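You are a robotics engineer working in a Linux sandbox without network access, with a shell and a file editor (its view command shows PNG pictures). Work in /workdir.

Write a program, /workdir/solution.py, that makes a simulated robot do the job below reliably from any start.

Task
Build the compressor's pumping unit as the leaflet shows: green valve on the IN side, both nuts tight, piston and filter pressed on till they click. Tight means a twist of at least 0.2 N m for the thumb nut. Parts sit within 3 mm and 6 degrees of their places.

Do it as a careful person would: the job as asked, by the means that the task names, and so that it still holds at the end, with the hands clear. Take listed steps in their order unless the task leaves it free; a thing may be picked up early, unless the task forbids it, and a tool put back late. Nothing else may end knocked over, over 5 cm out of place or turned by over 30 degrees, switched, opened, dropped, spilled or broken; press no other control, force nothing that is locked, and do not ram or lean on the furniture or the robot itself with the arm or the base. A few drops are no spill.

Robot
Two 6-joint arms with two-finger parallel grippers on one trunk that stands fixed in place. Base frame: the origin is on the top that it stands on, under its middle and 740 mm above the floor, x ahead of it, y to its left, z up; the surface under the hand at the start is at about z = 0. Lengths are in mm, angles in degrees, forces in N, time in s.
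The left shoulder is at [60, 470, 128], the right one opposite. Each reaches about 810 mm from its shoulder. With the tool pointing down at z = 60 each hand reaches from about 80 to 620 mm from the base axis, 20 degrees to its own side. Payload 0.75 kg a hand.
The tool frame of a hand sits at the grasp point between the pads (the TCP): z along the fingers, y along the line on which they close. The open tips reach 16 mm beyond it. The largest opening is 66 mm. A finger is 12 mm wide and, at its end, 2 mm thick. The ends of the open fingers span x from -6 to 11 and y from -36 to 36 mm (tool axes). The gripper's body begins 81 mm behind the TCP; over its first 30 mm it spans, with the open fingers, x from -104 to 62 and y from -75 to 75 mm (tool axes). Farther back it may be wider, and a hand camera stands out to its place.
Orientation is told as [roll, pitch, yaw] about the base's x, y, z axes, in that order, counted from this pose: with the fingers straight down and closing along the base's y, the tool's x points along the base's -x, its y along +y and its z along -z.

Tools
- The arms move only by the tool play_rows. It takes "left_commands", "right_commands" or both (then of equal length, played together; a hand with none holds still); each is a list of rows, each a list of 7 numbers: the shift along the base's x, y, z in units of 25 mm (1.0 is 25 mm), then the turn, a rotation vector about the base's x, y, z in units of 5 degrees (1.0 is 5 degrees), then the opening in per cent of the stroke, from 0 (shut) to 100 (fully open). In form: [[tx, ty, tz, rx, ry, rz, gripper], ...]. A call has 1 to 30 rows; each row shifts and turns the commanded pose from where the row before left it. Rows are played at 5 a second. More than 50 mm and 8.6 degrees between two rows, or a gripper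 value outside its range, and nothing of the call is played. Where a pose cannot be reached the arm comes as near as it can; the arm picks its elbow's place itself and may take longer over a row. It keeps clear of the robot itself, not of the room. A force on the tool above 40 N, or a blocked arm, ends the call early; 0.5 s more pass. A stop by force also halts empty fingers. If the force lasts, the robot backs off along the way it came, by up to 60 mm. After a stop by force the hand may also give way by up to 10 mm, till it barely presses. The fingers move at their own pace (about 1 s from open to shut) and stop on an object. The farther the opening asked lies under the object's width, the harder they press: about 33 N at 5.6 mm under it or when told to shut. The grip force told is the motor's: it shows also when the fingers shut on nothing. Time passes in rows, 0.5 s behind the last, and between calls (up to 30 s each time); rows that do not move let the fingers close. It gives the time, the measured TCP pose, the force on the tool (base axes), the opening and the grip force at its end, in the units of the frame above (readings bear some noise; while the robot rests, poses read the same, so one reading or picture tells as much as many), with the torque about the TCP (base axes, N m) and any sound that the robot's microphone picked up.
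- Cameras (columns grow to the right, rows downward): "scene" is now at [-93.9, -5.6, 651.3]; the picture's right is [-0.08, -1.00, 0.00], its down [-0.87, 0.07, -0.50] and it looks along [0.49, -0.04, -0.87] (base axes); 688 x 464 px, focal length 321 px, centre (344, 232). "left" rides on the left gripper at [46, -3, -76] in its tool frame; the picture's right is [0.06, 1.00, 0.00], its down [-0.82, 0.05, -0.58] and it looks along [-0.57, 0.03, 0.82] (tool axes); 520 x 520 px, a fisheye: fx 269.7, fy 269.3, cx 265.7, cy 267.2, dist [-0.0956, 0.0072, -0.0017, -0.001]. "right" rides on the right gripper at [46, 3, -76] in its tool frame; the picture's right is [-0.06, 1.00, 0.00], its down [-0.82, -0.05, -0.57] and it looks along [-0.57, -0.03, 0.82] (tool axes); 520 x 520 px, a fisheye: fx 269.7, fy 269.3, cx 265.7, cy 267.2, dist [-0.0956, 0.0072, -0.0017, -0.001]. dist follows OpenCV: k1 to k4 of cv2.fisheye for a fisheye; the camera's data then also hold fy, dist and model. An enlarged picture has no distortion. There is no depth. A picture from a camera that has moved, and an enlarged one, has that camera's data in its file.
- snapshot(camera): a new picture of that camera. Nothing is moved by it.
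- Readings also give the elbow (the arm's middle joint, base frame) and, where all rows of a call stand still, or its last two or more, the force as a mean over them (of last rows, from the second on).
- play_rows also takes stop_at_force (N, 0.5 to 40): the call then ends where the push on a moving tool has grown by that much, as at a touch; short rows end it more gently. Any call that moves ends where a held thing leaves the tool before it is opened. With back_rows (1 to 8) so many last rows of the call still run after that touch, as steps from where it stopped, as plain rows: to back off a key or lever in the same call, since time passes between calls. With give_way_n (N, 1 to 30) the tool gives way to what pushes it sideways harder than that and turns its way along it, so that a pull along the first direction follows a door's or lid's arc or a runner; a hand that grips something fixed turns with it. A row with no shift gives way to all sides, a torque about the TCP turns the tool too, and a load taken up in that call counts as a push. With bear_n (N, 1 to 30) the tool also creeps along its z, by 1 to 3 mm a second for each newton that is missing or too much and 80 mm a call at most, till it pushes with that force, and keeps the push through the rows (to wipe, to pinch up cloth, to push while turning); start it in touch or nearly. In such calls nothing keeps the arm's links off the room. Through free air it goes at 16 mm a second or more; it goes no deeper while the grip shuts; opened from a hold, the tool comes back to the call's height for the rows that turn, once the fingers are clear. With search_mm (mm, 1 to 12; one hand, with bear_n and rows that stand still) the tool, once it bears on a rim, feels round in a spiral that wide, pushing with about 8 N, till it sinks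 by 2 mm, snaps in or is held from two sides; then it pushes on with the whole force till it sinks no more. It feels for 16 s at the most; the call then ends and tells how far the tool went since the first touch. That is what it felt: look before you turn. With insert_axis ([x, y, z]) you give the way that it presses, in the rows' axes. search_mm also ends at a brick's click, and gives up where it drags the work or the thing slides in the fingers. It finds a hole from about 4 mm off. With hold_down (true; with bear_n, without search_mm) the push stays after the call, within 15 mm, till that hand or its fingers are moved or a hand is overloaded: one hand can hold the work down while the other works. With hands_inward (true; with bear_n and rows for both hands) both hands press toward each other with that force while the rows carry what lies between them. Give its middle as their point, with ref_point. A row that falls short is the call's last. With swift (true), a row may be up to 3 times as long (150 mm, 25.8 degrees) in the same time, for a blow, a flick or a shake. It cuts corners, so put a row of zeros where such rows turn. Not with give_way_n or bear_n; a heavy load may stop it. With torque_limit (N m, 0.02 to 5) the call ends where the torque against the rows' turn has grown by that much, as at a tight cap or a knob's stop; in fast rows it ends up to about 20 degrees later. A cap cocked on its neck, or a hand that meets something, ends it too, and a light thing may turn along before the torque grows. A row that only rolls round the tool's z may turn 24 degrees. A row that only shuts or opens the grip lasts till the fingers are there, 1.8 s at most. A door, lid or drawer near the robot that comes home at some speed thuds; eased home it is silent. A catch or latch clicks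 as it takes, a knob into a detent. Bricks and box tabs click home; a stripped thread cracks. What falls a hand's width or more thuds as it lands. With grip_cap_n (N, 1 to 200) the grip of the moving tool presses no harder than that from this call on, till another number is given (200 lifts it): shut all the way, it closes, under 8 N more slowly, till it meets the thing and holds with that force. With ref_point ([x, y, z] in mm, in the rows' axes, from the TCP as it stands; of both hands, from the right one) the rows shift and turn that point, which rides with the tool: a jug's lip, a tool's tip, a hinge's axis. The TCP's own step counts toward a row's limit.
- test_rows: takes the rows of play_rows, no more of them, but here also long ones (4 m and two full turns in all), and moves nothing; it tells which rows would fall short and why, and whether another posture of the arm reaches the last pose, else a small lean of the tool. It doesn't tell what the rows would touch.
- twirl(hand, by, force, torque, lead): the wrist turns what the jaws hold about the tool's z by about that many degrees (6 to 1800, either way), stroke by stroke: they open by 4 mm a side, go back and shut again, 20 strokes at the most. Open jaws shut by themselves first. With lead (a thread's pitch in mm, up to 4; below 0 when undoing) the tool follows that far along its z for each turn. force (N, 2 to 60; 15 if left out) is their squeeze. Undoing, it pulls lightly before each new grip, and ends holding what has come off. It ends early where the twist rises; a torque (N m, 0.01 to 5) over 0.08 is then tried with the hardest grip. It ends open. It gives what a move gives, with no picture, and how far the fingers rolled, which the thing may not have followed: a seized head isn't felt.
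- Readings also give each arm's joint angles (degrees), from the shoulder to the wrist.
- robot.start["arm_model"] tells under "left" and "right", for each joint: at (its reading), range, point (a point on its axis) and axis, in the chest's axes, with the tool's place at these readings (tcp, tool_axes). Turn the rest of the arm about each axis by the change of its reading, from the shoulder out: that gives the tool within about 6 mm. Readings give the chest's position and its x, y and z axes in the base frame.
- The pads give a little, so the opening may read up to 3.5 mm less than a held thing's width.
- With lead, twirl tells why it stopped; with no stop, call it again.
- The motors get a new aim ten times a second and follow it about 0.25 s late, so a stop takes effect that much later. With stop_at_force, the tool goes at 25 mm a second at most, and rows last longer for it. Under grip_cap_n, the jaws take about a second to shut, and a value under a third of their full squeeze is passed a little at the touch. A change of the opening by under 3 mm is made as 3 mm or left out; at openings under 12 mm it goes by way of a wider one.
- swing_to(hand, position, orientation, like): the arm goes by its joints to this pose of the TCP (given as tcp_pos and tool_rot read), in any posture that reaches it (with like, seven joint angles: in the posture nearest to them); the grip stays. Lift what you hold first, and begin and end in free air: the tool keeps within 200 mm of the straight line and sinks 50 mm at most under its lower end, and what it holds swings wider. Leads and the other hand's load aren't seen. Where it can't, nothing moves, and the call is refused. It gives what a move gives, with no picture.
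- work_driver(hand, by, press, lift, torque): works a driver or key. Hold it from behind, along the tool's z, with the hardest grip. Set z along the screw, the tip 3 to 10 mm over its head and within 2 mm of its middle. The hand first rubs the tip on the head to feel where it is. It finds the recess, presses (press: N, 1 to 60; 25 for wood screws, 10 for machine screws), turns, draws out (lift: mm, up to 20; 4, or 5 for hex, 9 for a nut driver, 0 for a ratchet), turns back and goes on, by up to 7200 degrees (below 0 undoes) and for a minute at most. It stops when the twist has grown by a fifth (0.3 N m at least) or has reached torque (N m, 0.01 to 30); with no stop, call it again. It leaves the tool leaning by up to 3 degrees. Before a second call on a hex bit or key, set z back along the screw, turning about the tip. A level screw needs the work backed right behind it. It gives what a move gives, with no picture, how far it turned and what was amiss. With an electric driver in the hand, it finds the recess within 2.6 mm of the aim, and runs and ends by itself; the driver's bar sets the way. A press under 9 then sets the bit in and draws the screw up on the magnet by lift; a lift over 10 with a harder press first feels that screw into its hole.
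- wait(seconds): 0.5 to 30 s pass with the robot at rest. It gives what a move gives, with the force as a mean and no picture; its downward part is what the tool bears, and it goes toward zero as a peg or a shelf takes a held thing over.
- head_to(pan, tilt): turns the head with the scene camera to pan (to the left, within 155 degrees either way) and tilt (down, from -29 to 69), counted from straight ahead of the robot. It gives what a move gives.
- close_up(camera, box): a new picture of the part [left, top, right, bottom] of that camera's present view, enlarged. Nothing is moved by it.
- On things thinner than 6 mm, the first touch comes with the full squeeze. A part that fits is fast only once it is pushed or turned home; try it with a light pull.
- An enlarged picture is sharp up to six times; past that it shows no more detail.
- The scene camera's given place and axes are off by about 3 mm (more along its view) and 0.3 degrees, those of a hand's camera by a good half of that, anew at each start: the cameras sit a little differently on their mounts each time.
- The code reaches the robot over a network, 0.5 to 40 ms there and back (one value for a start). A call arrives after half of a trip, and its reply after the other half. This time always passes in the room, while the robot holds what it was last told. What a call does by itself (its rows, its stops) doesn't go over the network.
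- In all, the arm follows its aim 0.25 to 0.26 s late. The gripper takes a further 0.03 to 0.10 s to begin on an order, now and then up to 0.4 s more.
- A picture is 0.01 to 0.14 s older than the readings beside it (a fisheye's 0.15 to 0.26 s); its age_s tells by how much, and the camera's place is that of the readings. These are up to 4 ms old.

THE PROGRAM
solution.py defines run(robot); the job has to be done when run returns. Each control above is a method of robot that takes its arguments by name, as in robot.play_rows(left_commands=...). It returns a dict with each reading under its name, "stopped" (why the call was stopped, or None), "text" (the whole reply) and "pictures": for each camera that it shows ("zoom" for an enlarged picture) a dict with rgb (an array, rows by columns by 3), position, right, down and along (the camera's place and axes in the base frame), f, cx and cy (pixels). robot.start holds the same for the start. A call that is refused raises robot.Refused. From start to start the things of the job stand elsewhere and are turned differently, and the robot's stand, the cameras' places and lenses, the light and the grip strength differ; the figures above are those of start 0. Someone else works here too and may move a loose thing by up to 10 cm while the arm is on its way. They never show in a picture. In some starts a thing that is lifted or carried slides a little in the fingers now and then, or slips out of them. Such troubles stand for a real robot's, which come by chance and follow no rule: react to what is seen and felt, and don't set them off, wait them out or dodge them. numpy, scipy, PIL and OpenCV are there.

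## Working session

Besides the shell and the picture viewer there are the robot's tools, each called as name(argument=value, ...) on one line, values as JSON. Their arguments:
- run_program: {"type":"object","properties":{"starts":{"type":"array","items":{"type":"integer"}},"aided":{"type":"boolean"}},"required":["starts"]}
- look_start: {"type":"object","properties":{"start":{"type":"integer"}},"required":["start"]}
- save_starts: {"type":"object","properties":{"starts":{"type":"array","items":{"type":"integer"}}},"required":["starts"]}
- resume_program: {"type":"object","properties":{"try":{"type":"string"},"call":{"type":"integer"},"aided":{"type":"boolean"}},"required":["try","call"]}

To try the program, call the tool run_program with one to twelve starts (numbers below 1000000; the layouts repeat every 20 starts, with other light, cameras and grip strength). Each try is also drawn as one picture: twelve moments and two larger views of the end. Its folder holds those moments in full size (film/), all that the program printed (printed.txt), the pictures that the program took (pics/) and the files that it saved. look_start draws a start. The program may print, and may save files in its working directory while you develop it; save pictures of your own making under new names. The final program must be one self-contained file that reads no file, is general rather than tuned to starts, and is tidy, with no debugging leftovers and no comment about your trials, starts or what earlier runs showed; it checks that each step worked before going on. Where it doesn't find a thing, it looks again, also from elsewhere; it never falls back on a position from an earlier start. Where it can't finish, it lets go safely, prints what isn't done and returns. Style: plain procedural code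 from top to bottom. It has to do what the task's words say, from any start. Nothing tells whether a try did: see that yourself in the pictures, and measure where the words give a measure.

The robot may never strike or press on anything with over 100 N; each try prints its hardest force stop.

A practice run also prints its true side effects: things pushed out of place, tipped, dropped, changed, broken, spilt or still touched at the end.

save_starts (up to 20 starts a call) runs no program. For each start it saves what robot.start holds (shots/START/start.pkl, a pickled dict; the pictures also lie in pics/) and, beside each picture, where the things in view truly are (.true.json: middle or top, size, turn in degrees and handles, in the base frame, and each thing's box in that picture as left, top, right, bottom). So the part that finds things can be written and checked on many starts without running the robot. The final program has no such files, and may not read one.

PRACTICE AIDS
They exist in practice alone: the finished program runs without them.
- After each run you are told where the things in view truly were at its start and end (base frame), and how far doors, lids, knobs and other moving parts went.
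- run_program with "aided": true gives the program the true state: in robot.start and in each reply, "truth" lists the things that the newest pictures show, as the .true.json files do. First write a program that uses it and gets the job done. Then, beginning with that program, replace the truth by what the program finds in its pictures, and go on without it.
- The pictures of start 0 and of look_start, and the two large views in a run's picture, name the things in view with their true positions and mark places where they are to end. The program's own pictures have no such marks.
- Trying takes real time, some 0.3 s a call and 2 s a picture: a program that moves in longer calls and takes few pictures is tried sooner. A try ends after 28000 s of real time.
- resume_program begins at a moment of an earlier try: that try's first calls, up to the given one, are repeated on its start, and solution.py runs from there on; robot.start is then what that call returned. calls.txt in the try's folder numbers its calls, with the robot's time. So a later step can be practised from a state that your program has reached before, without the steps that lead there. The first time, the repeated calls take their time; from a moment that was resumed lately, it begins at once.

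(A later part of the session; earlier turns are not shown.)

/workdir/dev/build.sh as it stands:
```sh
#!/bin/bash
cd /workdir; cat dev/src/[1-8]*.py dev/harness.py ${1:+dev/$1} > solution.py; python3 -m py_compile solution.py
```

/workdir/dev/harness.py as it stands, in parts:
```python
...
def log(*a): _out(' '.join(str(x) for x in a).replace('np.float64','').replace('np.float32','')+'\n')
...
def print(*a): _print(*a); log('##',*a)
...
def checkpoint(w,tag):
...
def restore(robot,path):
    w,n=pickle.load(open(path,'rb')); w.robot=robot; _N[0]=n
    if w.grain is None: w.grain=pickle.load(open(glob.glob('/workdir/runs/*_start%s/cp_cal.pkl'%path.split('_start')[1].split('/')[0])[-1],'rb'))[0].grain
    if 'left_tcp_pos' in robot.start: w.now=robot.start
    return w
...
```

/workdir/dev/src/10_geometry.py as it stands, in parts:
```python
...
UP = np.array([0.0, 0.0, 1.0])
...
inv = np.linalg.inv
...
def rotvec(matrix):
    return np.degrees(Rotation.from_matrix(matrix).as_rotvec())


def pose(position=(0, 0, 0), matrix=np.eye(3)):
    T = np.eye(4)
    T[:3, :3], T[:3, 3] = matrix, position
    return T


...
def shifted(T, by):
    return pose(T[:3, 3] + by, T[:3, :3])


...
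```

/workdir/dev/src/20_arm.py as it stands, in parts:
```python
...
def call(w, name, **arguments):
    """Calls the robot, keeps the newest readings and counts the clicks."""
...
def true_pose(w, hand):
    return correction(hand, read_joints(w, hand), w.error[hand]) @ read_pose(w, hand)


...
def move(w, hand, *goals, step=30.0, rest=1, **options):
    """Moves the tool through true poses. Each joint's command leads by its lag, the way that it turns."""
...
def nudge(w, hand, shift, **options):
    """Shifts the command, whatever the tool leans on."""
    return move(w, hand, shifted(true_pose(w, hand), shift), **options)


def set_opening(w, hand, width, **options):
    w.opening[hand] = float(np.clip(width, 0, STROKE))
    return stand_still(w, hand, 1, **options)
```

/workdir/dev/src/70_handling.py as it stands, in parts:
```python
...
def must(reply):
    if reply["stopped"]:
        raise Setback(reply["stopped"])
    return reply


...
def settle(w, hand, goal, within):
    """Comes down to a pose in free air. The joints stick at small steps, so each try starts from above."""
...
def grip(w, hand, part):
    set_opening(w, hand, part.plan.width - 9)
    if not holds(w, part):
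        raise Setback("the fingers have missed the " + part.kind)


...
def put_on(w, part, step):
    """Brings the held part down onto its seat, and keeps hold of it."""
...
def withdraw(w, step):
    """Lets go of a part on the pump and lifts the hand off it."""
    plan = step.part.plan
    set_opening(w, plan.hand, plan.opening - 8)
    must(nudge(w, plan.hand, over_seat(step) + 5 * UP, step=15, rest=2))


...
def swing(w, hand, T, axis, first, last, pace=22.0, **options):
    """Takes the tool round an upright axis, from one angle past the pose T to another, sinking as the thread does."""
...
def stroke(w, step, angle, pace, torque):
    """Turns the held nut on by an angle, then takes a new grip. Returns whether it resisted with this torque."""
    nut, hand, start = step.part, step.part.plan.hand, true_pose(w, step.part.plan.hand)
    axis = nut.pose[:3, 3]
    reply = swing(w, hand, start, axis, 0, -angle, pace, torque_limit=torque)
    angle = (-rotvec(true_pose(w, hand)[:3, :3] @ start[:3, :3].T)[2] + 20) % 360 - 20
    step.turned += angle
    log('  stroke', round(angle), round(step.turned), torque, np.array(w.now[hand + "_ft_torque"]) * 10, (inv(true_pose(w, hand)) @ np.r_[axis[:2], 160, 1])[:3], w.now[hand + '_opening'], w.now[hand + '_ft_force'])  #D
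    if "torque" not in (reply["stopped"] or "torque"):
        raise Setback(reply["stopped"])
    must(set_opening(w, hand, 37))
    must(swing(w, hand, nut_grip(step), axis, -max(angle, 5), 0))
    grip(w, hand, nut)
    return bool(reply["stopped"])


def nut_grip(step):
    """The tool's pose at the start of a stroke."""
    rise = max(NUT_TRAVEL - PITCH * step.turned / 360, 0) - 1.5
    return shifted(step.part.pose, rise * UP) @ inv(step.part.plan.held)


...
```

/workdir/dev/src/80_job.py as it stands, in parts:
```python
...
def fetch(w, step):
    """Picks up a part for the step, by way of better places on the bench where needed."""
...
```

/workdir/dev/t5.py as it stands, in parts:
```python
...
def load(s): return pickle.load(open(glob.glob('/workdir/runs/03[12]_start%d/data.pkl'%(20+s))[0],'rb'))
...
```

```bash
cd /workdir; for s in 41 48; do echo "--- $s"; grep -E "stroke|##|>>|leans" runs/034_start$s/log.txt | cut -c1-130 | sed 's/stopped in row \([0-9]*\).*/STOP \1/'; done
```

```text
--- 41
piston left leans -5/-5 cost 0.0/0.1 True  t 68.3 call 40
  >> 71 play_rows snap
liner left leans -15/-15 cost 0.2/1.2 True  t 116.5 call 75
finned cylinder left leans -0/-0 cost 0.1/0.7 True  t 152.9 call 102
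valve plate left leans -0/-0 cost 0.0/2.0 True  t 196.8 call 135
green valve right leans -20/-20 cost 0.3/3.8 True  t 233.0 call 161
red valve right leans 15/15 cost 0.2/2.9 True  t 273.4 call 187
head right leans 20/20 cost 0.4/1.8 True  t 314.9 call 228
spacer left leans -5/-5 cost 0.0/2.1 True  t 352.2 call 263
spacer right leans 10/10 cost 0.1/2.5 True  t 395.1 call 293
nut right leans -0/-0 cost 0.0/6.0 [206. -72.  -0.]  t 436.8 call 364
nut left leans -5/-5 cost 0.2/2.5 True 300 t 463.0 call 432
  stroke 300 300 0.15 [-1.7 -0.9 -0.3] [ 2.9 -1.1  8.9] 24.8 [0.8, -6.3, 2.1]
  stroke 300 600 0.15 [ 3.1 -0.4  0.4] [ 6.8 -1.1  9.3] 24.8 [3.4, -8.3, 0.5]
  stroke 300 900 0.15 [ 3.5 -0.4  0.3] [ 2.6 -1.  15.5] 25.1 [3.0, -6.6, 1.9]
  stroke 300 1200 0.15 [ 2.8 -0.3 -0.1] [ 2.1 -1.1 14.7] 25.1 [4.9, -8.6, 2.4]
  stroke 300 1500 0.15 [ 3.2 -0.7  0.4] [ 3.9 -1.1 14.2] 24.8 [2.1, -6.2, 0.7]
  stroke 300 1800 0.15 [3.1 0.8 0.3] [ 4. -1. 13.] 25.1 [2.5, -5.1, 2.2]
  stroke 300 2101 0.15 [ 2.9 -0.2  0.2] [ 1.8 -0.8 12. ] 25.1 [5.1, -11.0, 0.5]
  >> 489 play_rows STOP 4
  stroke 69 2169 0.15 [-0.8  1.  -2.3] [ 5.1  1.  12.2] 25.1 [3.1, -1.4, 5.3]
  >> 493 play_rows STOP 9
  stroke 18 2188 0.25 [ 0.1 -1.  -0.8] [3.  0.4 8.2] 24.8 [0.8, -0.9, 1.2]
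  >> 497 play_rows STOP 10
  stroke 21 2208 0.25 [ 1.1  0.5 -2.3] [ 3.9  0.4 13.5] 24.8 [1.8, -2.6, 1.5]
nut left leans 5/5 cost 0.1/2.4 True 300 t 599.2 call 504
  stroke 300 300 0.15 [-0.1  1.6  0.3] [ 3.1 -0.5 19.1] 24.8 [-0.3, 1.9, 13.1]
  stroke 300 600 0.15 [-2.4 -0.6  0.7] [ 5.  -0.8 14.2] 25.1 [-4.8, 9.6, 0.3]
  stroke 300 900 0.15 [-3.4 -1.2  0.4] [ 3.8 -0.7 15.7] 24.8 [-6.4, 8.0, -0.5]
  stroke 300 1200 0.15 [-2.6 -0.7  0.4] [ 2.8 -0.7 15.9] 24.8 [-5.0, 5.7, 0.5]
  stroke 300 1500 0.15 [-2.5 -0.6  0.9] [ 4.  -1.1 14.4] 25.1 [-5.7, 8.5, 0.0]
  stroke 300 1801 0.15 [-1.8  1.6  0.1] [ 3.  -0.7 12.8] 24.8 [-2.9, 5.0, 0.1]
  stroke 300 2101 0.15 [-2.9 -0.2  0.4] [ 5.2 -0.6 14.2] 24.8 [-6.0, 9.6, 0.2]
  >> 559 play_rows STOP 6
  stroke 77 2177 0.15 [-5.1 -1.1 -1. ] [ 3.   0.1 11.9] 25.1 [-3.0, 7.1, -5.7]
  >> 563 play_rows STOP 8
  stroke 17 2194 0.25 [-1.7 -2.2 -1.7] [ 4.5 -0.3 14.2] 24.8 [-2.2, 5.4, -4.0]
  >> 567 play_rows STOP 9
  stroke 18 2213 0.25 [-2.6 -2.  -0.7] [ 0.3 -0.2  6.1] 24.8 [-1.6, 5.1, -1.3]
filter right leans -35/55 cost 1.0/6.2 [242. -72.  -0.]  t 728.3 call 574
## Trouble with the filter: the filter is not where it was
filter right leans -35/55 cost 1.0/6.6 [242. -72.  -0.]  t 759.0 call 593
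filter left leans 5/5 cost 0.0/0.1 True  t 798.4 call 610
  >> 634 play_rows snap
## Not done: []
--- 48
piston left leans -5/-5 cost 0.0/0.3 True  t 57.9 call 35
## Trouble with the piston: the piston is not where it was
piston left leans -5/-5 cost 0.2/0.5 True  t 77.5 call 51
  >> 86 play_rows snap
liner left leans 5/5 cost 0.0/0.7 True  t 137.7 call 90
finned cylinder left leans 5/5 cost 0.1/0.8 True  t 173.1 call 115
valve plate left leans -0/-0 cost 0.0/2.1 True  t 213.0 call 145
green valve right leans 15/15 cost 0.2/2.8 True  t 256.0 call 178
red valve left leans 10/10 cost 0.2/2.4 True  t 297.2 call 207
head right leans 15/15 cost 0.2/1.3 True  t 344.5 call 239
spacer right leans 20/20 cost 0.3/3.1 True  t 388.4 call 294
spacer right leans 5/5 cost 0.1/2.3 True  t 427.2 call 325
nut left leans -15/-15 cost 0.8/4.1 True 300 t 458.6 call 351
  >> 363 play_rows left hand out of reach, approached as fa:row 8 (row 8: the arm is stretched; short by 6.0 mm and 2.0 degrees)
  stroke 300 300 0.15 [ 2.4 -0.6  0.7] [-0.  -0.2 19.7] 24.9 [3.0, -7.9, 7.4]
  stroke 301 601 0.15 [ 3.7 -0.5  0.6] [4.3 0.1 9.3] 24.9 [7.7, -10.1, 1.6]
  stroke 300 901 0.15 [ 3.8 -0.5  0.8] [ 1.2  0.1 15.5] 24.9 [3.5, -7.4, 1.6]
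  stroke 300 1201 0.15 [ 3.4 -0.3  0.5] [ 2.5  0.5 16.6] 24.9 [4.0, -9.1, 1.8]
  stroke 300 1501 0.15 [ 4.1 -0.4  0.6] [ 1.1  0.7 14.9] 24.9 [3.2, -8.6, 2.0]
  stroke 300 1801 0.15 [ 3.4 -0.9  0.1] [ 1.6  0.8 14. ] 24.9 [7.9, -13.3, 0.3]
  stroke 301 2102 0.15 [ 3.4 -0.6  0.1] [ 0.5  0.8 13.3] 24.9 [7.0, -11.8, 1.5]
  >> 419 play_rows STOP 9
  stroke 78 2180 0.15 [ 0.6  1.8 -2.6] [ 4.3 -0.5 13. ] 25.2 [6.4, -6.4, 7.4]
  >> 423 play_rows STOP 4
  stroke 4 2184 0.25 [ 0.6  1.2 -2.8] [3.9 0.8 5.9] 24.9 [3.2, -4.1, 4.8]
  >> 427 play_rows STOP 5
  stroke 10 2194 0.25 [ 0.4  1.3 -1.6] [ 3.8  0.5 15.3] 24.9 [1.1, -0.8, -0.1]
nut right leans 5/5 cost 0.0/4.4 True 150 t 654.0 call 434
  stroke 150 150 0.15 [ 3.7 -0.9  0.3] [ 2.6  0.6 20.1] 25.2 [-7.9, -15.1, 4.4]
  stroke 150 300 0.15 [ 3.6 -0.9  0.6] [ 4.8  0.6 20.6] 24.9 [-6.3, -11.7, -2.2]
  stroke 150 450 0.15 [ 3.7 -0.7  0.4] [ 5.6  1.2 18.7] 24.9 [-5.4, -9.6, 0.4]
  stroke 150 600 0.15 [ 3.5 -0.4  0.8] [ 4.6  1.  17.3] 24.9 [-8.0, -15.3, -0.2]
  stroke 150 751 0.15 [ 3.4 -0.8  0.6] [ 5.7  1.1 17.1] 24.9 [-8.3, -13.5, 0.2]
  stroke 150 901 0.15 [ 3.6 -0.7  0.7] [ 4.4  1.  16.9] 24.9 [-7.1, -12.1, 0.2]
  stroke 150 1051 0.15 [ 1.6 -0.2  0.3] [ 4.2  0.4 16.6] 24.9 [-6.1, -10.9, -0.1]
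  stroke 150 1201 0.15 [2.4 0.4 0.6] [ 6.5  0.8 16. ] 24.9 [-1.2, -4.6, 0.9]
  stroke 150 1352 0.15 [3.6 0.1 0.5] [ 4.5  1.3 15.3] 24.9 [-6.8, -15.4, -0.5]
  stroke 151 1502 0.15 [-0.8  2.2  0.2] [ 5.1  1.4 14.5] 24.9 [0.0, -0.2, 8.1]
  stroke 151 1653 0.15 [ 3.2 -0.3  0.5] [ 3.2  1.3 15. ] 24.9 [-7.9, -16.6, 0.1]
  stroke 150 1803 0.15 [ 2.6 -0.1  0.6] [ 4.   1.3 14.6] 24.9 [-6.2, -13.1, -0.9]
  stroke 150 1953 0.15 [3.1 0.6 0.7] [ 4.3  2.3 13.9] 24.9 [-9.9, -18.6, 0.3]
  stroke 150 2103 0.15 [0.5 1.6 0.8] [ 3.7  2.1 12.6] 24.9 [-5.3, -11.5, 0.3]
  >> 515 play_rows STOP 5
  stroke 79 2182 0.15 [ 0.5 -2.7 -2.7] [ 3.   1.3 13.8] 24.9 [-6.1, -10.2, -2.2]
  stroke 29 2211 0.25 [-0.5  0.6  2.4] [ 1.1  0.4 16.8] 24.9 [10.9, 16.4, 3.4]
  stroke 29 2240 0.25 [-0.3  1.5  2.8] [ 5.3  0.2 13.1] 24.9 [4.6, 7.8, -0.5]
  >> 527 play_rows STOP 4
  stroke 4 2243 0.21 [ 1.5 -1.9 -1.9] [ 0.5 -0.2 13.6] 24.9 [-6.1, -8.0, -3.7]
  >> 531 play_rows STOP 4
  stroke 6 2249 0.21 [ 3.4 -2.4 -0.5] [1.5 0.7 3.9] 24.9 [-7.8, -9.7, -7.4]
filter left leans 40/-50 cost 1.4/5.7 [386. 216.  -0.]  t 816.0 call 538
filter left leans -0/-0 cost 0.0/0.1 True  t 861.4 call 562
  >> 596 play_rows snap
## Not done: []
```

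```bash
cd /workdir; ls runs/034_start46 | grep -v -E "^(fit|cp_)"; ls runs | tail -8; cat runs/034_start46/printed.txt | tail; grep -n "play_rows" runs/034_start46/calls.txt | sed -n '300,304p' | cut -c1-250; tail -32 runs/034_start46/log.txt | cut -c1-150 | sed 's/stopped in row \([0-9]*\).*/STOP \1/'
```

```text
calls.txt
film
film.png
log.txt
pics
printed.txt
solution.py
033_start40
033_start41
033_start46
033_start48
034_start40
034_start41
034_start46
034_start48
Trouble with the nut: the fingers have missed the nut
Trouble with the nut: the fingers slip on the nut
Not done: []
401:401 610.6 s play_rows
402:402 612.0 s play_rows
403:403 613.0 s play_rows
404:404 613.9 s play_rows
405:405 614.8 s play_rows
[49]  seated 0.0 [-0.4 -0.2  0.5] 0.98 172
== checkpoint 10 call 678 t 1113.1
filter right leans 10/10 cost 0.3/11.9 [ 258.9 -241.    14.8]  t 1113.1 call 679
[50]  locate filter [-1.4 -0.9  0.7] 0.77
  settle [ 0.1 -1.2  8.6] [ 0.  -0.6  0.1]
  gripped 28.2 26.7 [-0.5 -0.4 -1.6]
[51]  hold [ 1.3  0.5 -0.8] [-0.8 -0.7  0. ] [0.87] 28.2
  settle [ 0.1 -0.5 11.2] [-0.2 -0.   0.1]
  sink 6>3.3 3>-0.2 3>2.1 left -1.1 [-1.6, -0.8, 20.0]
filter right leans 40/-50 cost 1.6/5.2 [ 242. -252.   -0.]  t 1155.3 call 700
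[52]  locate filter [-1.6  1.   1.4] 0.9
  settle [ 0.5 -0.3  8.8] [-0.9 -0.2 -0.1]
  gripped 28.8 26.7 [-1. -0. -1.]
[53]  hold [ 1.7  0.7 -1. ] [-1.4 -0.1  0. ] [0.89] 28.8
  settle [ 0.1 -0.6  9.7] [-0.7  0.2  0.2]
  sink 6>3.7 left 0.5 [0.9, 1.5, 10.5]
filter right leans -0/0 cost 0.0/0.0 True  t 1193.8 call 718
[54]  locate filter [-0.   0.2  0.2] 0.82
  settle [-0.  -0.2  9. ] [ 0.3 -0.1  0.2]
  gripped 27.9 26.6 [-0.1 -0.3 -0.6]
[55]  pump [0.3 1.8 0. ] [ 0.  -0.  -0.2] 0.93 82 [55.  0.  0.]
[56]  hold [ 0.8  0.5 -0.2] [ 0.4  0.  -0. ] [0.92] 27.9
  settle [-0.8 -0.5  8. ] [ 0.9 -0.4  0.5]
  sink 9>5.5 5>-0.0 5>5.9 7>3.6 4>0.1 3>0.1 left 1.4 [0.5, 2.0, 14.4]
  foot at [ 0.1 -0.3  1.3]
  settle [0.3 0.8 9.1] [ 0.2 -0.5  0.2]
  sink 8>3.7 4>0.1 4>0.1 left 2.1 [3.2, 8.7, 11.1]
  >> 753 play_rows snap
  press 18 [-0.7 -1.8 -0.6] [3.2, 5.3, 19.4]
[57]  seated 0.0 [-0.4 -0.5  0.4] 0.85 167
== checkpoint 11 call 756 t 1240.2
## Not done: []
```

```bash
cd /workdir; python3 - <<'E'
import json,glob
f=sorted(glob.glob('shots/0/pics/*scene*.true.json')+glob.glob('shots/0/*scene*.true.json'))
print(f)
d=json.load(open(f[0]))
t=d if isinstance(d,list) else d.get('things',d)
for x in t:
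    if 'nut' in json.dumps(x): print(x)
E
ls dev
```

```text
['shots/0/pics/000_scene.true.json']
{'name': 'thumb nut', 'centre': [272.0, -201.0, 7.0], 'size': [26.0, 26.0, 13.0], 'yaw': 159.0, 'tilt': 0, 'foot_top_z': [0.0, 13.0], 'box': [411, 224, 423, 236]}
{'name': 'thumb nut', 'centre': [211.0, -28.0, 7.0], 'size': [26.0, 26.0, 13.0], 'yaw': -103.0, 'tilt': 0, 'foot_top_z': [0.0, 13.0], 'box': [339, 253, 351, 266]}
all9.sh
an11.py
an9.py
an9b.py
an9c.py
an9d.py
an9e.py
base0.py
build.sh
bundle.py
exp1.py
exp10.py
exp11.py
exp12.py
exp13.py
exp14.py
exp15.py
exp16.py
exp17.py
exp18.py
exp2.py
exp3.py
exp4.py
exp5.py
exp6.py
exp7.py
exp8.py
exp9.py
fitkin.py
fitkin2.py
fits.py
gen.py
harness.py
layouts.pkl
lib.py
meas.py
sol_exp3.py
src
steps.py
t1.py
t10.py
t2.py
t3.py
t4.py
t5.py
t6.py
t7.py
t8.py
t9.py
tex.py
tplan.py
truthw.py
util.py
```

```bash
cd /workdir; cat > dev/exp19.py <<'E'
def nut_truth(w):
    t=[x for x in w.now.get('truth',[]) if 'nut' in x['name'] and x['centre'][2]>100]
    return [(x['yaw'],x['foot_top_z'][0],x['tilt']) for x in t]
def run(robot):
    w=restore(robot,'/workdir/runs/034_start46/cp_8.pkl')
    step=w.steps[9]
    part=fetch(w,step); put_on(w,part,step)
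    hand=part.plan.hand
    log(nut_truth(w))
    for k in range(7):
        stroke(w,step,300,22.0,0.15); log(nut_truth(w))
    checkpoint(w,'a')
    axis=part.pose[:3,3]
    first=true_pose(w,hand)
    for k in range(30):
        start=true_pose(w,hand)
        swing(w,hand,first,axis,-5*k,-5*k-5,5.0,rest=2)
        a=(-rotvec(true_pose(w, hand)[:3, :3] @ first[:3, :3].T)[2] + 20) % 360 - 20
        log('%.1f'%a,nut_truth(w),np.array(w.now[hand+'_ft_torque'])*100,w.now[hand+'_ft_force'],w.now[hand+'_opening'],w.now[hand+'_grip_force'],(inv(true_pose(w, hand)) @ np.r_[axis[:2], 160, 1])[:3])
    set_opening(w,hand,37); swing(w,hand,nut_grip(step),axis,-150,0); 
    r=call(w,'twirl',hand=hand,by=60,torque=0.3,lead=1,force=30)
    log(r['text'][:300],nut_truth(w))
    r=call(w,'twirl',hand=hand,by=60,torque=0.22,lead=1,force=30)
    log(r['text'][:300],nut_truth(w))
    withdraw(w,step)
E
dev/build.sh exp19.py; grep -n twirl dev/exp*.py | head -5
```

```text
dev/exp13.py:13:        r=call(w,'twirl',hand=h,by=720,lead=1.0,torque=0.3)
dev/exp19.py:21:    r=call(w,'twirl',hand=hand,by=60,torque=0.3,lead=1,force=30)
dev/exp19.py:23:    r=call(w,'twirl',hand=hand,by=60,torque=0.22,lead=1,force=30)
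```

resume_program(try="034_start46", call=287, aided=true)

```text
start 46: the program crashed; ended at 487 s after 56 calls; force stops 0; side effects: none; picture: runs/035_start46/film.png
truly, at the start (base frame, mm): cylinder liner middle [308.0, 386.0, 25.0], turned -10.0 degrees; finned cylinder middle [330.0, 199.0, 23.0], turned -54.0 degrees; valve plate middle [85.0, 236.0, 5.0], turned -8.0 degrees; inlet valve middle [270.0, -282.0, 10.0], turned 117.0 degrees; outlet valve middle [372.0, -167.0, 10.0], turned -100.0 degrees; cylinder head middle [477.0, -306.0, 18.0], turned 90.0 degrees; black spacer middle [172.0, -308.0, 4.0], turned 168.0 degrees; black spacer middle [308.0, -121.0, 4.0], turned 63.0 degrees; piston middle [261.0, 101.0, 14.0], turned 158.0 degrees; thumb nut middle [328.0, -329.0, 7.0], turned -132.0 degrees; thumb nut middle [323.0, -188.0, 7.0], turned -87.0 degrees; intake filter middle [352.0, -78.0, 15.0], turned 2.0 degrees; regulator bonnet middle [305.0, 620.0, 32.0], turned -90.0 degrees; pressure gauge middle [190.0, 623.0, 43.0], turned -90.0 degrees; wooden stand middle [190.0, 675.0, 11.0], turned -90.0 degrees; valve plunger middle [280.0, 750.0, 25.0], turned -90.0 degrees
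truly, at the end (base frame, mm): cylinder liner middle [210.0, -54.0, 87.0], turned -60.0 degrees; finned cylinder middle [210.0, -54.0, 89.0], turned -78.0 degrees; valve plate middle [210.0, -54.0, 117.0], turned 102.0 degrees; outlet valve middle [212.0, -66.0, 126.0], turned -167.0 degrees; cylinder head middle [210.0, -54.0, 140.0], turned -79.0 degrees; black spacer middle [204.0, -21.0, 150.0], turned -168.0 degrees; black spacer middle [217.0, -87.0, 150.0], turned 86.0 degrees; piston middle [210.0, -55.0, 86.0], turned -39.0 degrees; thumb nut middle [328.0, -329.0, 7.0], turned -132.0 degrees; thumb nut middle [203.0, -21.0, 164.0], turned -100.0 degrees; intake filter middle [352.0, -78.0, 15.0], turned 2.0 degrees; pump crankcase middle [220.0, -53.0, 81.0], turned -78.0 degrees; pressure gauge middle [190.0, 623.0, 43.0], turned -90.0 degrees; regulator bonnet middle [305.0, 620.0, 32.0], turned -90.0 degrees; leaflet middle [520.0, -11.0, 133.0], turned -95.0 degrees; wooden stand middle [190.0, 675.0, 11.0], turned -90.0 degrees
Traceback (most recent call last):
  File "solution.py", line 1665, in run
    stroke(w,step,300,22.0,0.15); log(nut_truth(w))
    ~~~~~~^^^^^^^^^^^^^^^^^^^^^^
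  File "solution.py", line 1496, in stroke
    grip(w, hand, nut)
    ~~~~^^^^^^^^^^^^^^
  File "solution.py", line 1371, in grip
    raise Setback("the fingers have missed the " + part.kind)
<run_path>.Setback: the fingers have missed the nut
```

```bash
cd /workdir; cat runs/035_start46/log.txt | cut -c1-170; grep -A12 "checkpoint 8" runs/034_start46/log.txt | cut -c1-150
```

```text
nut right leans -0/-0 cost 0.0/2.2 True 300 t 405.7 call 289
[0]  locate nut [-0.  -0.5  0.5] 0.97
  settle [-1.1  0.7  9.7] [ 0.4 -1.2 -0.7]
  gripped 25.1 21.6 [ 0.8 -0.7 -0.9]
[1]  pump [-0.7 -0.8  0.3] [0. 0. 0.] 0.86 125 [ 38.9 -38.9   0. ]
[2]  hold [ 0.3  0.6 -0.7] [ 0.3  0.  -0. ] [0.97] 25.1
  settle [1.9 0.1 8.5] [-0.4  0.7  1.3]
  sink 9>5.0 5>-0.0 left 8.3 [5.1, 11.7, 7.7]
  foot at [-0.8  0.7  8.3]
[3]  pump [-0.  -0.1  0.1] [0.  0.  0.1] 0.89 123 [ 38.9 -38.9   0. ]
[4]  hold [0.  0.  0.1] [-0.   0.1 -0. ] [0.98] 25.1
  settle [ 2.6 -0.6  9.9] [-0.7  0.6  0.3]
  sink 9>4.1 5>0.1 left 8.2 [4.6, 10.7, 7.4]
  foot at [-0.8  0.5  8.2]
[5]  pump [0.3 0.3 0.2] [ 0.  -0.   0.1] 0.92 125 [ 38.9 -38.9   0. ]
[6]  hold [ 0. -0.  0.] [ 0.1 -0.  -0. ] [0.96] 25.1
  settle [ 1.1 -1.2  5.8] [0.2 2.2 3.2] [-0.1  0.4 -0.2]
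  sink 9>5.4 5>0.1 5>0.1 left 6.2 [1.8, 6.9, 10.3]
  foot at [ 1.2 -0.3  6.3]
[(90.0, 160.0, 0)]
  stroke 300 300 0.15 [-0.8  1.   0.6] [ 2.8 -1.  15.8] 25.1 [2.1, 5.3, 5.9]
[(154.0, 159.0, 0)]
  stroke 300 600 0.15 [-1.2  1.3  0.5] [0.4 3.7 3.3] 22.7 [-0.4, -0.7, 5.0]
[(-120.0, 158.0, 0)]
  stroke 300 899 0.15 [1.7 1.8 0.2] [-1.7  3.5 19.1] 25.1 [-1.0, 3.4, 1.9]
== checkpoint 8 call 287 t 405.7
nut right leans -0/-0 cost 0.0/2.2 True 300 t 405.7 call 289
[36]  locate nut [-0.  -0.4  0.7] 0.96
  settle [-0.9  0.3  9.7] [-0.4 -0.1 -0.1]
  gripped 25.1 22.0 [-1.2 -0.8 -1.6]
[37]  pump [-0.8 -1.4 -0.1] [0. 0. 0.] 0.82 124 [ 38.9 -38.9   0. ]
[38]  hold [ 0.7  0.6 -0.3] [ 0.2  0.  -0. ] [0.97] 25.1
  settle [0.6 0.8 9.5] [ 0.5 -0.4 -0.2]
  sink 9>4.6 5>0.1 left 7.1 [3.5, 11.9, 7.8]
  foot at [ 0.9 -0.2  7.1]
  stroke 300 300 0.15 [-1.   1.3  0.3] [ 2.2 -1.3 17.1] 25.1 [5.2, 10.8, 4.4]
  stroke 300 599 0.15 [-1.5  1.2  0.5] [4.6 1.7 8.8] 24.9 [-0.4, -0.5, 7.2]
  stroke 300 899 0.15 [-1.   2.3  0.4] [-1.1  2.  14.7] 25.0 [0.1, -2.2, 1.8]
```

View /workdir/runs/035_start46/film.png

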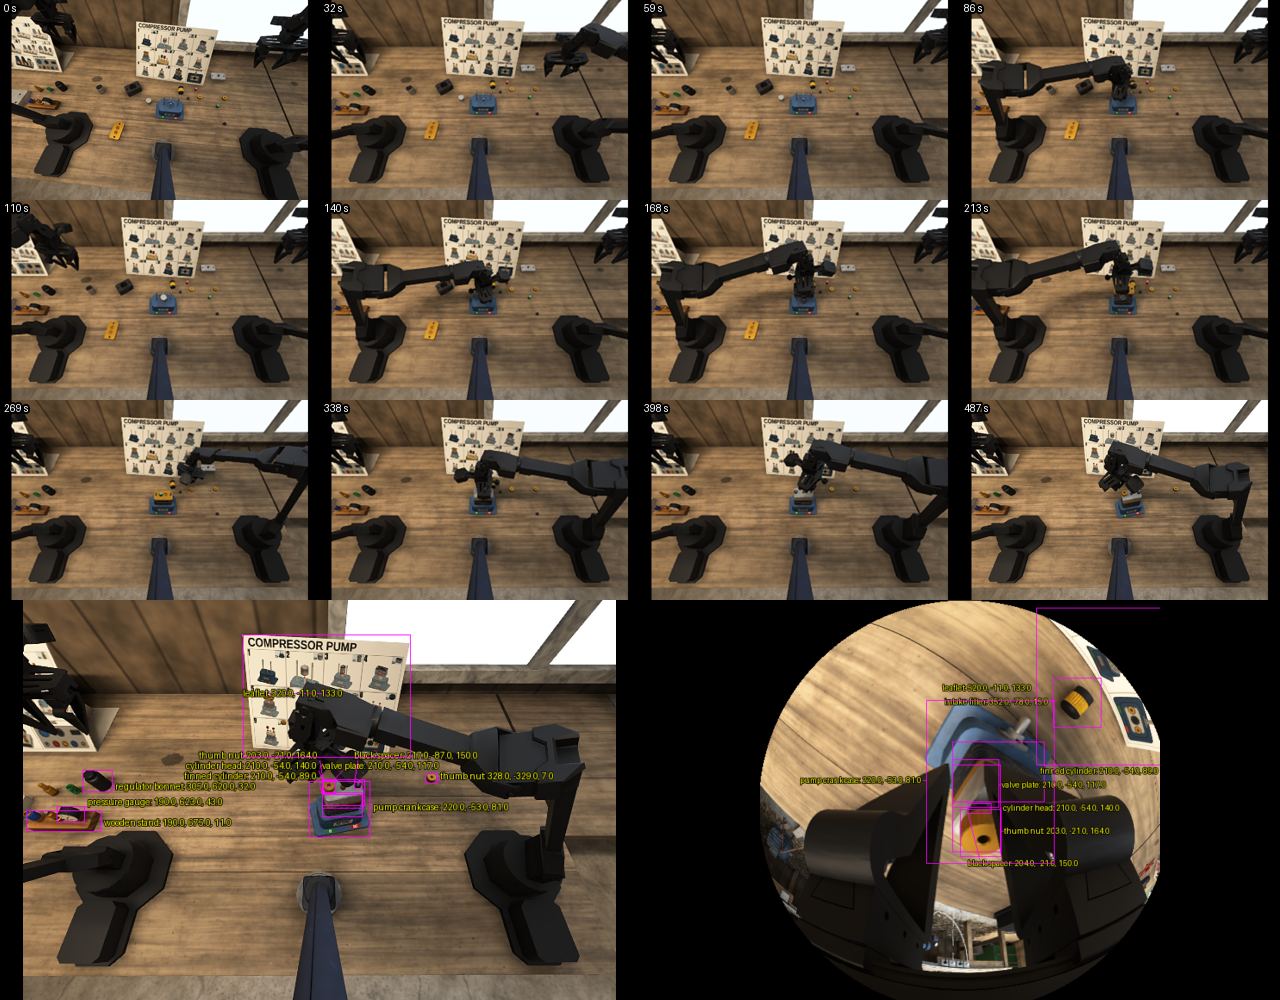

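```bash
cd /workdir; python3 - <<'E'
p='dev/src/70_handling.py'
s=open(p).read()
old=s[s.index('    must(set_opening(w, hand, 37))'):s.index('def nut_grip')]
new='''    must(set_opening(w, hand, 36))
    must(nudge(w, hand, 22 * UP, step=10))
    must(swing(w, hand, shifted(nut_grip(step), 20 * UP), axis, -max(angle, 5), 0))
    settle(w, hand, nut_grip(step), 1.2)
    grip(w, hand, nut)
    return bool(reply["stopped"])


'''
s=s.replace(old,new)
open(p,'w').write(s)
E
dev/build.sh exp19.py
```

```text
(no output)
```

resume_program(try="034_start46", call=287, aided=true)

```text
start 46: the program ran to its end; ended at 602 s after 112 calls; force stops 0; side effects: none; picture: runs/036_start46/film.png
truly, at the start (base frame, mm): cylinder liner middle [308.0, 386.0, 25.0], turned -10.0 degrees; finned cylinder middle [330.0, 199.0, 23.0], turned -54.0 degrees; valve plate middle [85.0, 236.0, 5.0], turned -8.0 degrees; inlet valve middle [270.0, -282.0, 10.0], turned 117.0 degrees; outlet valve middle [372.0, -167.0, 10.0], turned -100.0 degrees; cylinder head middle [477.0, -306.0, 18.0], turned 90.0 degrees; black spacer middle [172.0, -308.0, 4.0], turned 168.0 degrees; black spacer middle [308.0, -121.0, 4.0], turned 63.0 degrees; piston middle [261.0, 101.0, 14.0], turned 158.0 degrees; thumb nut middle [328.0, -329.0, 7.0], turned -132.0 degrees; thumb nut middle [323.0, -188.0, 7.0], turned -87.0 degrees; intake filter middle [352.0, -78.0, 15.0], turned 2.0 degrees; regulator bonnet middle [305.0, 620.0, 32.0], turned -90.0 degrees; pressure gauge middle [190.0, 623.0, 43.0], turned -90.0 degrees; wooden stand middle [190.0, 675.0, 11.0], turned -90.0 degrees; valve plunger middle [280.0, 750.0, 25.0], turned -90.0 degrees
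truly, at the end (base frame, mm): finned cylinder middle [221.0, -18.0, 89.0], turned -92.0 degrees; valve plate middle [221.0, -18.0, 117.0], turned 89.0 degrees; cylinder head middle [220.0, -19.0, 140.0], turned -91.0 degrees; black spacer middle [222.0, 15.0, 150.0], turned -179.0 degrees; black spacer middle [220.0, -52.0, 150.0], turned 76.0 degrees; thumb nut middle [328.0, -329.0, 7.0], turned -132.0 degrees; thumb nut middle [222.0, 16.0, 160.0], turned 71.0 degrees; intake filter middle [352.0, -78.0, 15.0], turned 2.0 degrees; pump crankcase middle [231.0, -19.0, 81.0], turned -91.0 degrees; pressure gauge middle [190.0, 623.0, 43.0], turned -90.0 degrees; regulator bonnet middle [305.0, 620.0, 32.0], turned -90.0 degrees; leaflet middle [520.0, -11.0, 133.0], turned -95.0 degrees; wooden stand middle [190.0, 675.0, 11.0], turned -90.0 degrees; blue coupler middle [190.0, 727.0, 34.0], turned -90.0 degrees; valve plunger middle [280.0, 750.0, 25.0], turned -90.0 degrees
```

```bash
cd /workdir; cat runs/036_start46/log.txt | cut -c1-330
```

```text
nut right leans -0/-0 cost 0.0/2.2 True 300 t 405.7 call 289
[0]  locate nut [-0.2 -0.4  0.7] 0.98
  settle [-0.2 -0.   9.9] [-0.2 -0.1 -0.4]
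  gripped 25.1 22.0 [ 0.3 -0.7 -0.6]
[1]  pump [-0.5 -0.8  0.4] [ 0.  -0.   0.1] 0.84 125 [ 38.9 -38.9   0. ]
[2]  hold [ 0.3  0.6 -0.3] [ 0.  0. -0.] [0.97] 25.1
  settle [0.1 0.4 8.6] [0.1 0.3 1.2]
  sink 9>6.6 9>0.2 left 6.4 [4.8, 10.8, 9.5]
  foot at [1.2 0.1 6.5]
[(93.0, 160.0, 0)]
  stroke 300 300 0.15 [-0.9  0.6  0.3] [ 2.4 -1.  17.4] 25.1 [5.1, 11.5, 8.6]
  settle [-1.3 -0.9  9.5] [0.5 0.2 1.5]
[(156.0, 159.0, 0)]
  stroke 300 600 0.15 [-2.3 -0.1  0.4] [ 2.7 -0.8 17.9] 25.1 [5.0, 14.4, 4.4]
  settle [-0.4  0.1  9.4] [ 0.3 -0.3 -1.3]
[(-143.0, 158.0, 0)]
  stroke 300 900 0.15 [ 0.1 -0.1  0.6] [ 3.2 -0.7 15.5] 25.1 [2.8, 7.3, -0.4]
  settle [-0.2 -0.1  9.6] [ 0.2 -1.6 -0.3] [ 0.5 -0.   3.1] [-0.8  0.3 -3. ] [-0.4  0.5  3.2] [ 0.3  0.1 -2.9]
[(-81.0, 157.0, 0)]
  stroke 300 1201 0.15 [-1.8  1.7  0.4] [ 2.7 -0.7 12.6] 25.1 [6.2, 13.8, 3.5]
  settle [-1.2 -0.8  8.2] [ 1.2 -0.   0.2] [ 0.7 -0.4  2. ]
[(-20.0, 157.0, 0)]
  stroke 300 1501 0.15 [-1.7  0.8  0.8] [ 2.9 -0.6 15.6] 25.0 [4.8, 12.2, 4.5]
  settle [-0.6  0.2  8.9] [ 0.  -0.6  0. ]
[(41.0, 156.0, 0)]
  stroke 300 1800 0.15 [-0.6 -0.5  0.4] [ 3.5 -0.6 13.6] 25.1 [4.7, 10.7, -0.3]
  settle [-0.8 -0.8  9.2] [-0.2  0.3  0.3]
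[(101.0, 155.0, 0)]
  stroke 300 2100 0.15 [-1.1  0.9  0.5] [ 2.6 -0.7 12.7] 25.0 [5.6, 13.6, 2.6]
  settle [-0.3  0.5  8.9] [ 0.3 -0.3  0.3]
[(161.0, 154.0, 0)]
== checkpoint a call 363 t 541.7
4.9 [(157.0, 154.0, 0)] [-25.   1.   4.] [2.6, 9.3, -0.1] 25.0 21.4 [ 2.5 -0.4 13.1]
10.2 [(151.0, 154.0, 0)] [ 17. -15.   1.] [-3.7, -9.4, -4.0] 25.0 21.5 [ 2.6 -0.4 13.1]
15.1 [(146.0, 154.0, 0)] [5. 8. 4.] [-0.4, -4.9, 0.0] 25.0 21.1 [ 2.5 -0.4 13.1]
19.7 [(142.0, 154.0, 0)] [25. -7.  4.] [-2.3, -7.6, 0.8] 25.0 21.8 [ 2.5 -0.4 13.1]
25.2 [(136.0, 154.0, 0)] [-4. 21.  6.] [2.9, 9.5, 0.4] 25.0 21.1 [ 2.4 -0.4 13.1]
29.8 [(132.0, 154.0, 0)] [ 13. -14.   3.] [-1.0, -3.3, 0.5] 25.0 21.8 [ 2.5 -0.2 13.1]
35.3 [(126.0, 154.0, 0)] [34. -9.  6.] [-2.9, -8.4, 0.6] 25.0 21.7 [ 2.5 -0.1 13. ]
39.7 [(122.0, 154.0, 0)] [-28.  -1.   5.] [5.8, 16.7, 2.9] 25.0 21.3 [ 2.5 -0.1 13. ]
44.8 [(117.0, 154.0, 0)] [ 37. -12.   3.] [-1.6, -4.8, -0.3] 25.0 21.8 [ 2.5 -0.2 12.9]
50.3 [(112.0, 154.0, 0)] [ 43. -10.   7.] [-1.9, -6.7, 0.1] 24.9 26.9 [ 2.5 -0.1 13. ]
54.8 [(107.0, 154.0, 0)] [-23.   2.   5.] [5.6, 20.7, 3.3] 24.9 26.7 [ 2.5 -0.2 13. ]
60.0 [(102.0, 154.0, 0)] [ 40. -16.   8.] [-1.7, -3.7, -0.7] 24.9 26.4 [ 2.5 -0.4 13. ]
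64.6 [(98.0, 154.0, 0)] [15. -6. 12.] [-0.5, -1.1, 0.0] 24.9 27.0 [ 2.8 -0.5 13. ]
69.8 [(93.0, 154.0, 0)] [ 40. -11.  14.] [-1.6, -4.5, 0.0] 24.9 26.6 [ 2.8 -0.5 12.9]
74.7 [(88.0, 154.0, 0)] [40. -4. 19.] [-2.3, -5.4, -0.5] 24.9 26.6 [ 2.8 -0.3 12.8]
79.9 [(85.0, 154.0, 0)] [-14.   6.  19.] [7.3, 20.3, 3.8] 24.8 26.3 [ 3.1 -0.3 12.8]
85.0 [(82.0, 154.0, 0)] [33. -3. 18.] [-1.7, -5.0, -0.7] 24.8 25.7 [ 2.  -0.9 12.7]
90.1 [(81.0, 154.0, 0)] [ 33. -14.  19.] [-3.8, -7.9, -0.9] 24.9 26.6 [ 0.8 -0.7 12.8]
95.1 [(81.0, 154.0, 0)] [-19.  -1.  19.] [0.8, -0.5, 2.9] 25.0 27.5 [ 1.2 -0.6 12.8]
100.2 [(81.0, 154.0, 0)] [-14.   0.  13.] [-1.4, -6.0, 5.1] 25.0 26.7 [ 2.3 -0.6 12.8]
105.4 [(80.0, 154.0, 0)] [18.  3. 17.] [-2.3, -10.0, 0.1] 25.0 27.5 [ 2.3 -0.4 12.8]
109.8 [(80.0, 154.0, 0)] [ 21. -10.  18.] [-1.4, -6.6, 0.2] 24.9 27.0 [ 2.2 -0.3 12.7]
114.8 [(80.0, 154.0, 0)] [ 26. -24.  16.] [-3.5, -10.4, -0.2] 24.8 26.8 [ 1.2 -0.3 12.4]
120.2 [(79.0, 154.0, 0)] [  7. -13.  20.] [-2.4, -10.4, 0.1] 24.9 26.5 [ 1.9 -0.1 12.5]
124.7 [(79.0, 154.0, 0)] [ 3.  8. 19.] [-1.5, -8.7, -0.1] 25.0 26.7 [ 2.7  0.  12.3]
130.1 [(78.0, 154.0, 0)] [18. -7. 21.] [-1.5, -7.6, -0.7] 25.0 26.6 [ 2.6  0.1 12.3]
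135.7 [(78.0, 154.0, 0)] [ -1. -12.  16.] [3.5, 8.4, -0.2] 25.0 27.1 [ 2.5  0.6 12.4]
139.9 [(78.0, 154.0, 0)] [-18.  -2.  22.] [6.8, 14.0, 1.6] 25.0 27.1 [ 1.9  0.6 12.4]
145.2 [(78.0, 154.0, 0)] [20.  0. 20.] [-1.5, -12.4, -0.2] 24.8 26.7 [ 1.5  0.7 12.4]
149.7 [(77.0, 154.0, 0)] [-20.  17.  25.] [6.1, 7.7, 3.2] 24.8 26.7 [ 2.5  0.8 12.4]
  >> 396 twirl the twist at the wrist rose to the torque asked for; fingers rolled:47.0; strokes:2
clock: 596.7
left_tcp_pos: [259.0, 470.4, 287.5]
left_tool_rot: [1.5, 3.2, 3.4]
left_ft_force: [-0.3, -0.6, -1.6]
left_mean force: [0.05, -0.17, -0.06]
left_ft_torque: [0.01, 0.02, -0.01]
left_opening: 57.9
left_grip_force: 0.0
left_joint angles: [1.1, -26.9, 0.0, 104.5, -1.3, 105.7, 4.1]
left_elbow [(71.0, 154.0, 0)]
  >> 397 twirl the jaws are shut, and hold nothing
clock: 599.0
left_tcp_pos: [259.0, 470.4, 287.5]
left_tool_rot: [1.5, 3.2, 3.4]
left_ft_force: [0.2, -0.5, 1.1]
left_mean force: [0.01, -0.13, 0.0]
left_ft_torque: [-0.02, 0.02, 0.02]
left_opening: 57.9
left_grip_force: 0.1
left_joint angles: [1.1, -26.9, 0.0, 104.5, -1.3, 105.7, 4.1]
left_elbow: [- [(71.0, 154.0, 0)]
```

```bash
cd /workdir; cat > dev/exp20.py <<'E'
def nut_truth(w):
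    t=[x for x in w.now.get('truth',[]) if 'nut' in x['name'] and x['centre'][2]>100]
    return [int(x['yaw']) for x in t]
def run(robot):
    w=restore(robot,'/workdir/runs/036_start46/cp_a.pkl')
    step=w.steps[9]; part=step.part; hand=part.plan.hand; axis=part.pose[:3,3]
    def regrip(dx,dz,opening):
        set_opening(w,hand,36); nudge(w,hand,22*UP,step=10)
        g=nut_grip(step)@pose([-dx,0,dz])
        move(w,hand,shifted(g,20*UP)); settle(w,hand,g,1.0)
        set_opening(w,hand,opening)
    def turn(n,by,pace):
        first=true_pose(w,hand); out=[]
        for k in range(n):
            swing(w,hand,first,axis,-by*k,-by*k-by,pace,rest=0)
            out.append('%.2f'%w.now[hand+'_ft_torque'][2])
        log('   ',*out,'nut',nut_truth(w),w.now[hand+'_opening'],w.now[hand+'_grip_force'],(inv(true_pose(w, hand)) @ np.r_[axis[:2], 160, 1])[:3])
    set_opening(w,hand,0); log('shut',w.now[hand+'_grip_force'])
    turn(16,6,3)
    for dx,dz,op in ((0,0,17),(0,0,0),(0,4,0),(0,-3,0),(2,4,0),(-2,0,0),(0,7,0)):
        regrip(dx,dz,op); log(dx,dz,op,w.now[hand+'_grip_force']); turn(6,6,3)
    regrip(0,0,0); log('fast'); turn(2,20,20)
    regrip(-2.5,0,36)
    for tq in (0.3,0.5):
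        r=call(w,'twirl',hand=hand,by=60,torque=tq,lead=1,force=30)
        log(nut_truth(w),w.now[hand+'_opening'],w.now[hand+'_grip_force'],(inv(true_pose(w, hand)) @ np.r_[axis[:2], 160, 1])[:3])
        regrip(-2.5,0,36)
    withdraw(w,step)
E
dev/build.sh exp20.py
```

```text
(no output)
```

resume_program(try="036_start46", call=363, aided=true)

```text
start 46: the program ran to its end; ended at 719 s after 138 calls; force stops 0; side effects: none; picture: runs/037_start46/film.png
truly, at the start (base frame, mm): cylinder liner middle [308.0, 386.0, 25.0], turned -10.0 degrees; finned cylinder middle [330.0, 199.0, 23.0], turned -54.0 degrees; valve plate middle [85.0, 236.0, 5.0], turned -8.0 degrees; inlet valve middle [270.0, -282.0, 10.0], turned 117.0 degrees; outlet valve middle [372.0, -167.0, 10.0], turned -100.0 degrees; cylinder head middle [477.0, -306.0, 18.0], turned 90.0 degrees; black spacer middle [172.0, -308.0, 4.0], turned 168.0 degrees; black spacer middle [308.0, -121.0, 4.0], turned 63.0 degrees; piston middle [261.0, 101.0, 14.0], turned 158.0 degrees; thumb nut middle [328.0, -329.0, 7.0], turned -132.0 degrees; thumb nut middle [323.0, -188.0, 7.0], turned -87.0 degrees; intake filter middle [352.0, -78.0, 15.0], turned 2.0 degrees; regulator bonnet middle [305.0, 620.0, 32.0], turned -90.0 degrees; pressure gauge middle [190.0, 623.0, 43.0], turned -90.0 degrees; wooden stand middle [190.0, 675.0, 11.0], turned -90.0 degrees; valve plunger middle [280.0, 750.0, 25.0], turned -90.0 degrees
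truly, at the end (base frame, mm): finned cylinder middle [208.0, -30.0, 89.0], turned -88.0 degrees; valve plate middle [207.0, -30.0, 117.0], turned 92.0 degrees; cylinder head middle [207.0, -31.0, 140.0], turned -88.0 degrees; black spacer middle [209.0, -64.0, 150.0], turned 79.0 degrees; thumb nut middle [328.0, -329.0, 7.0], turned -132.0 degrees; thumb nut middle [207.0, 3.0, 160.0], turned 73.0 degrees; intake filter middle [352.0, -78.0, 15.0], turned 2.0 degrees; pump crankcase middle [218.0, -30.0, 81.0], turned -88.0 degrees; pressure gauge middle [190.0, 623.0, 43.0], turned -90.0 degrees; regulator bonnet middle [305.0, 620.0, 32.0], turned -90.0 degrees; leaflet middle [520.0, -11.0, 133.0], turned -95.0 degrees; wooden stand middle [190.0, 675.0, 11.0], turned -90.0 degrees; blue coupler middle [190.0, 727.0, 34.0], turned -90.0 degrees; valve plunger middle [280.0, 750.0, 25.0], turned -90.0 degrees
```

```bash
cd /workdir; cat runs/037_start46/log.txt | grep -v settle | cut -c1-330
```

```text
shut 21.7
    0.04 0.02 0.05 0.04 0.04 0.07 0.05 0.09 0.10 0.08 0.12 0.16 0.25 0.25 0.23 0.28 nut [81] 25.0 27.3 [ 1.3 -1.1 12.7]
0 0 17 27.1
    0.25 0.14 0.19 0.22 0.19 0.19 nut [79] 25.0 26.6 [ 0.6 -2.2 11.9]
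0 0 0 27.4
    0.24 0.21 0.09 0.21 0.20 0.24 nut [77] 24.9 26.4 [-0.9 -2.1 11.9]
0 4 0 27.0
    0.21 0.29 0.15 0.17 0.21 0.17 nut [76] 25.0 26.7 [ 2.6 -2.3  8.5]
0 -3 0 26.9
    0.18 0.24 0.11 0.20 0.23 0.20 nut [74] 24.9 26.6 [ 2.  -2.1 15.3]
2 4 0 26.4
    0.17 0.25 0.15 0.12 0.13 0.23 nut [73] 24.9 26.8 [ 2.7 -2.3  7.6]
-2 0 0 26.7
    0.17 0.22 0.20 0.25 0.18 0.10 nut [71] 23.6 27.0 [-4.8 -4.6 13.3]
0 7 0 27.0
    0.25 0.21 0.22 0.24 0.18 0.23 nut [70] 23.9 26.9 [-4.2 -4.5  6.6]
fast
    0.27 0.04 nut [69] 23.2 27.5 [-5.6 -5.4 13.7]
  >> 486 twirl the grip shut on nothing; fingers rolled:28.0; strokes:1
[71] 0.0 21.4 [-11.1  -6.    8. ]
  >> 493 twirl the grip shut on nothing
[73] 0.0 20.9 [-3.3 -0.8 11.9]
```

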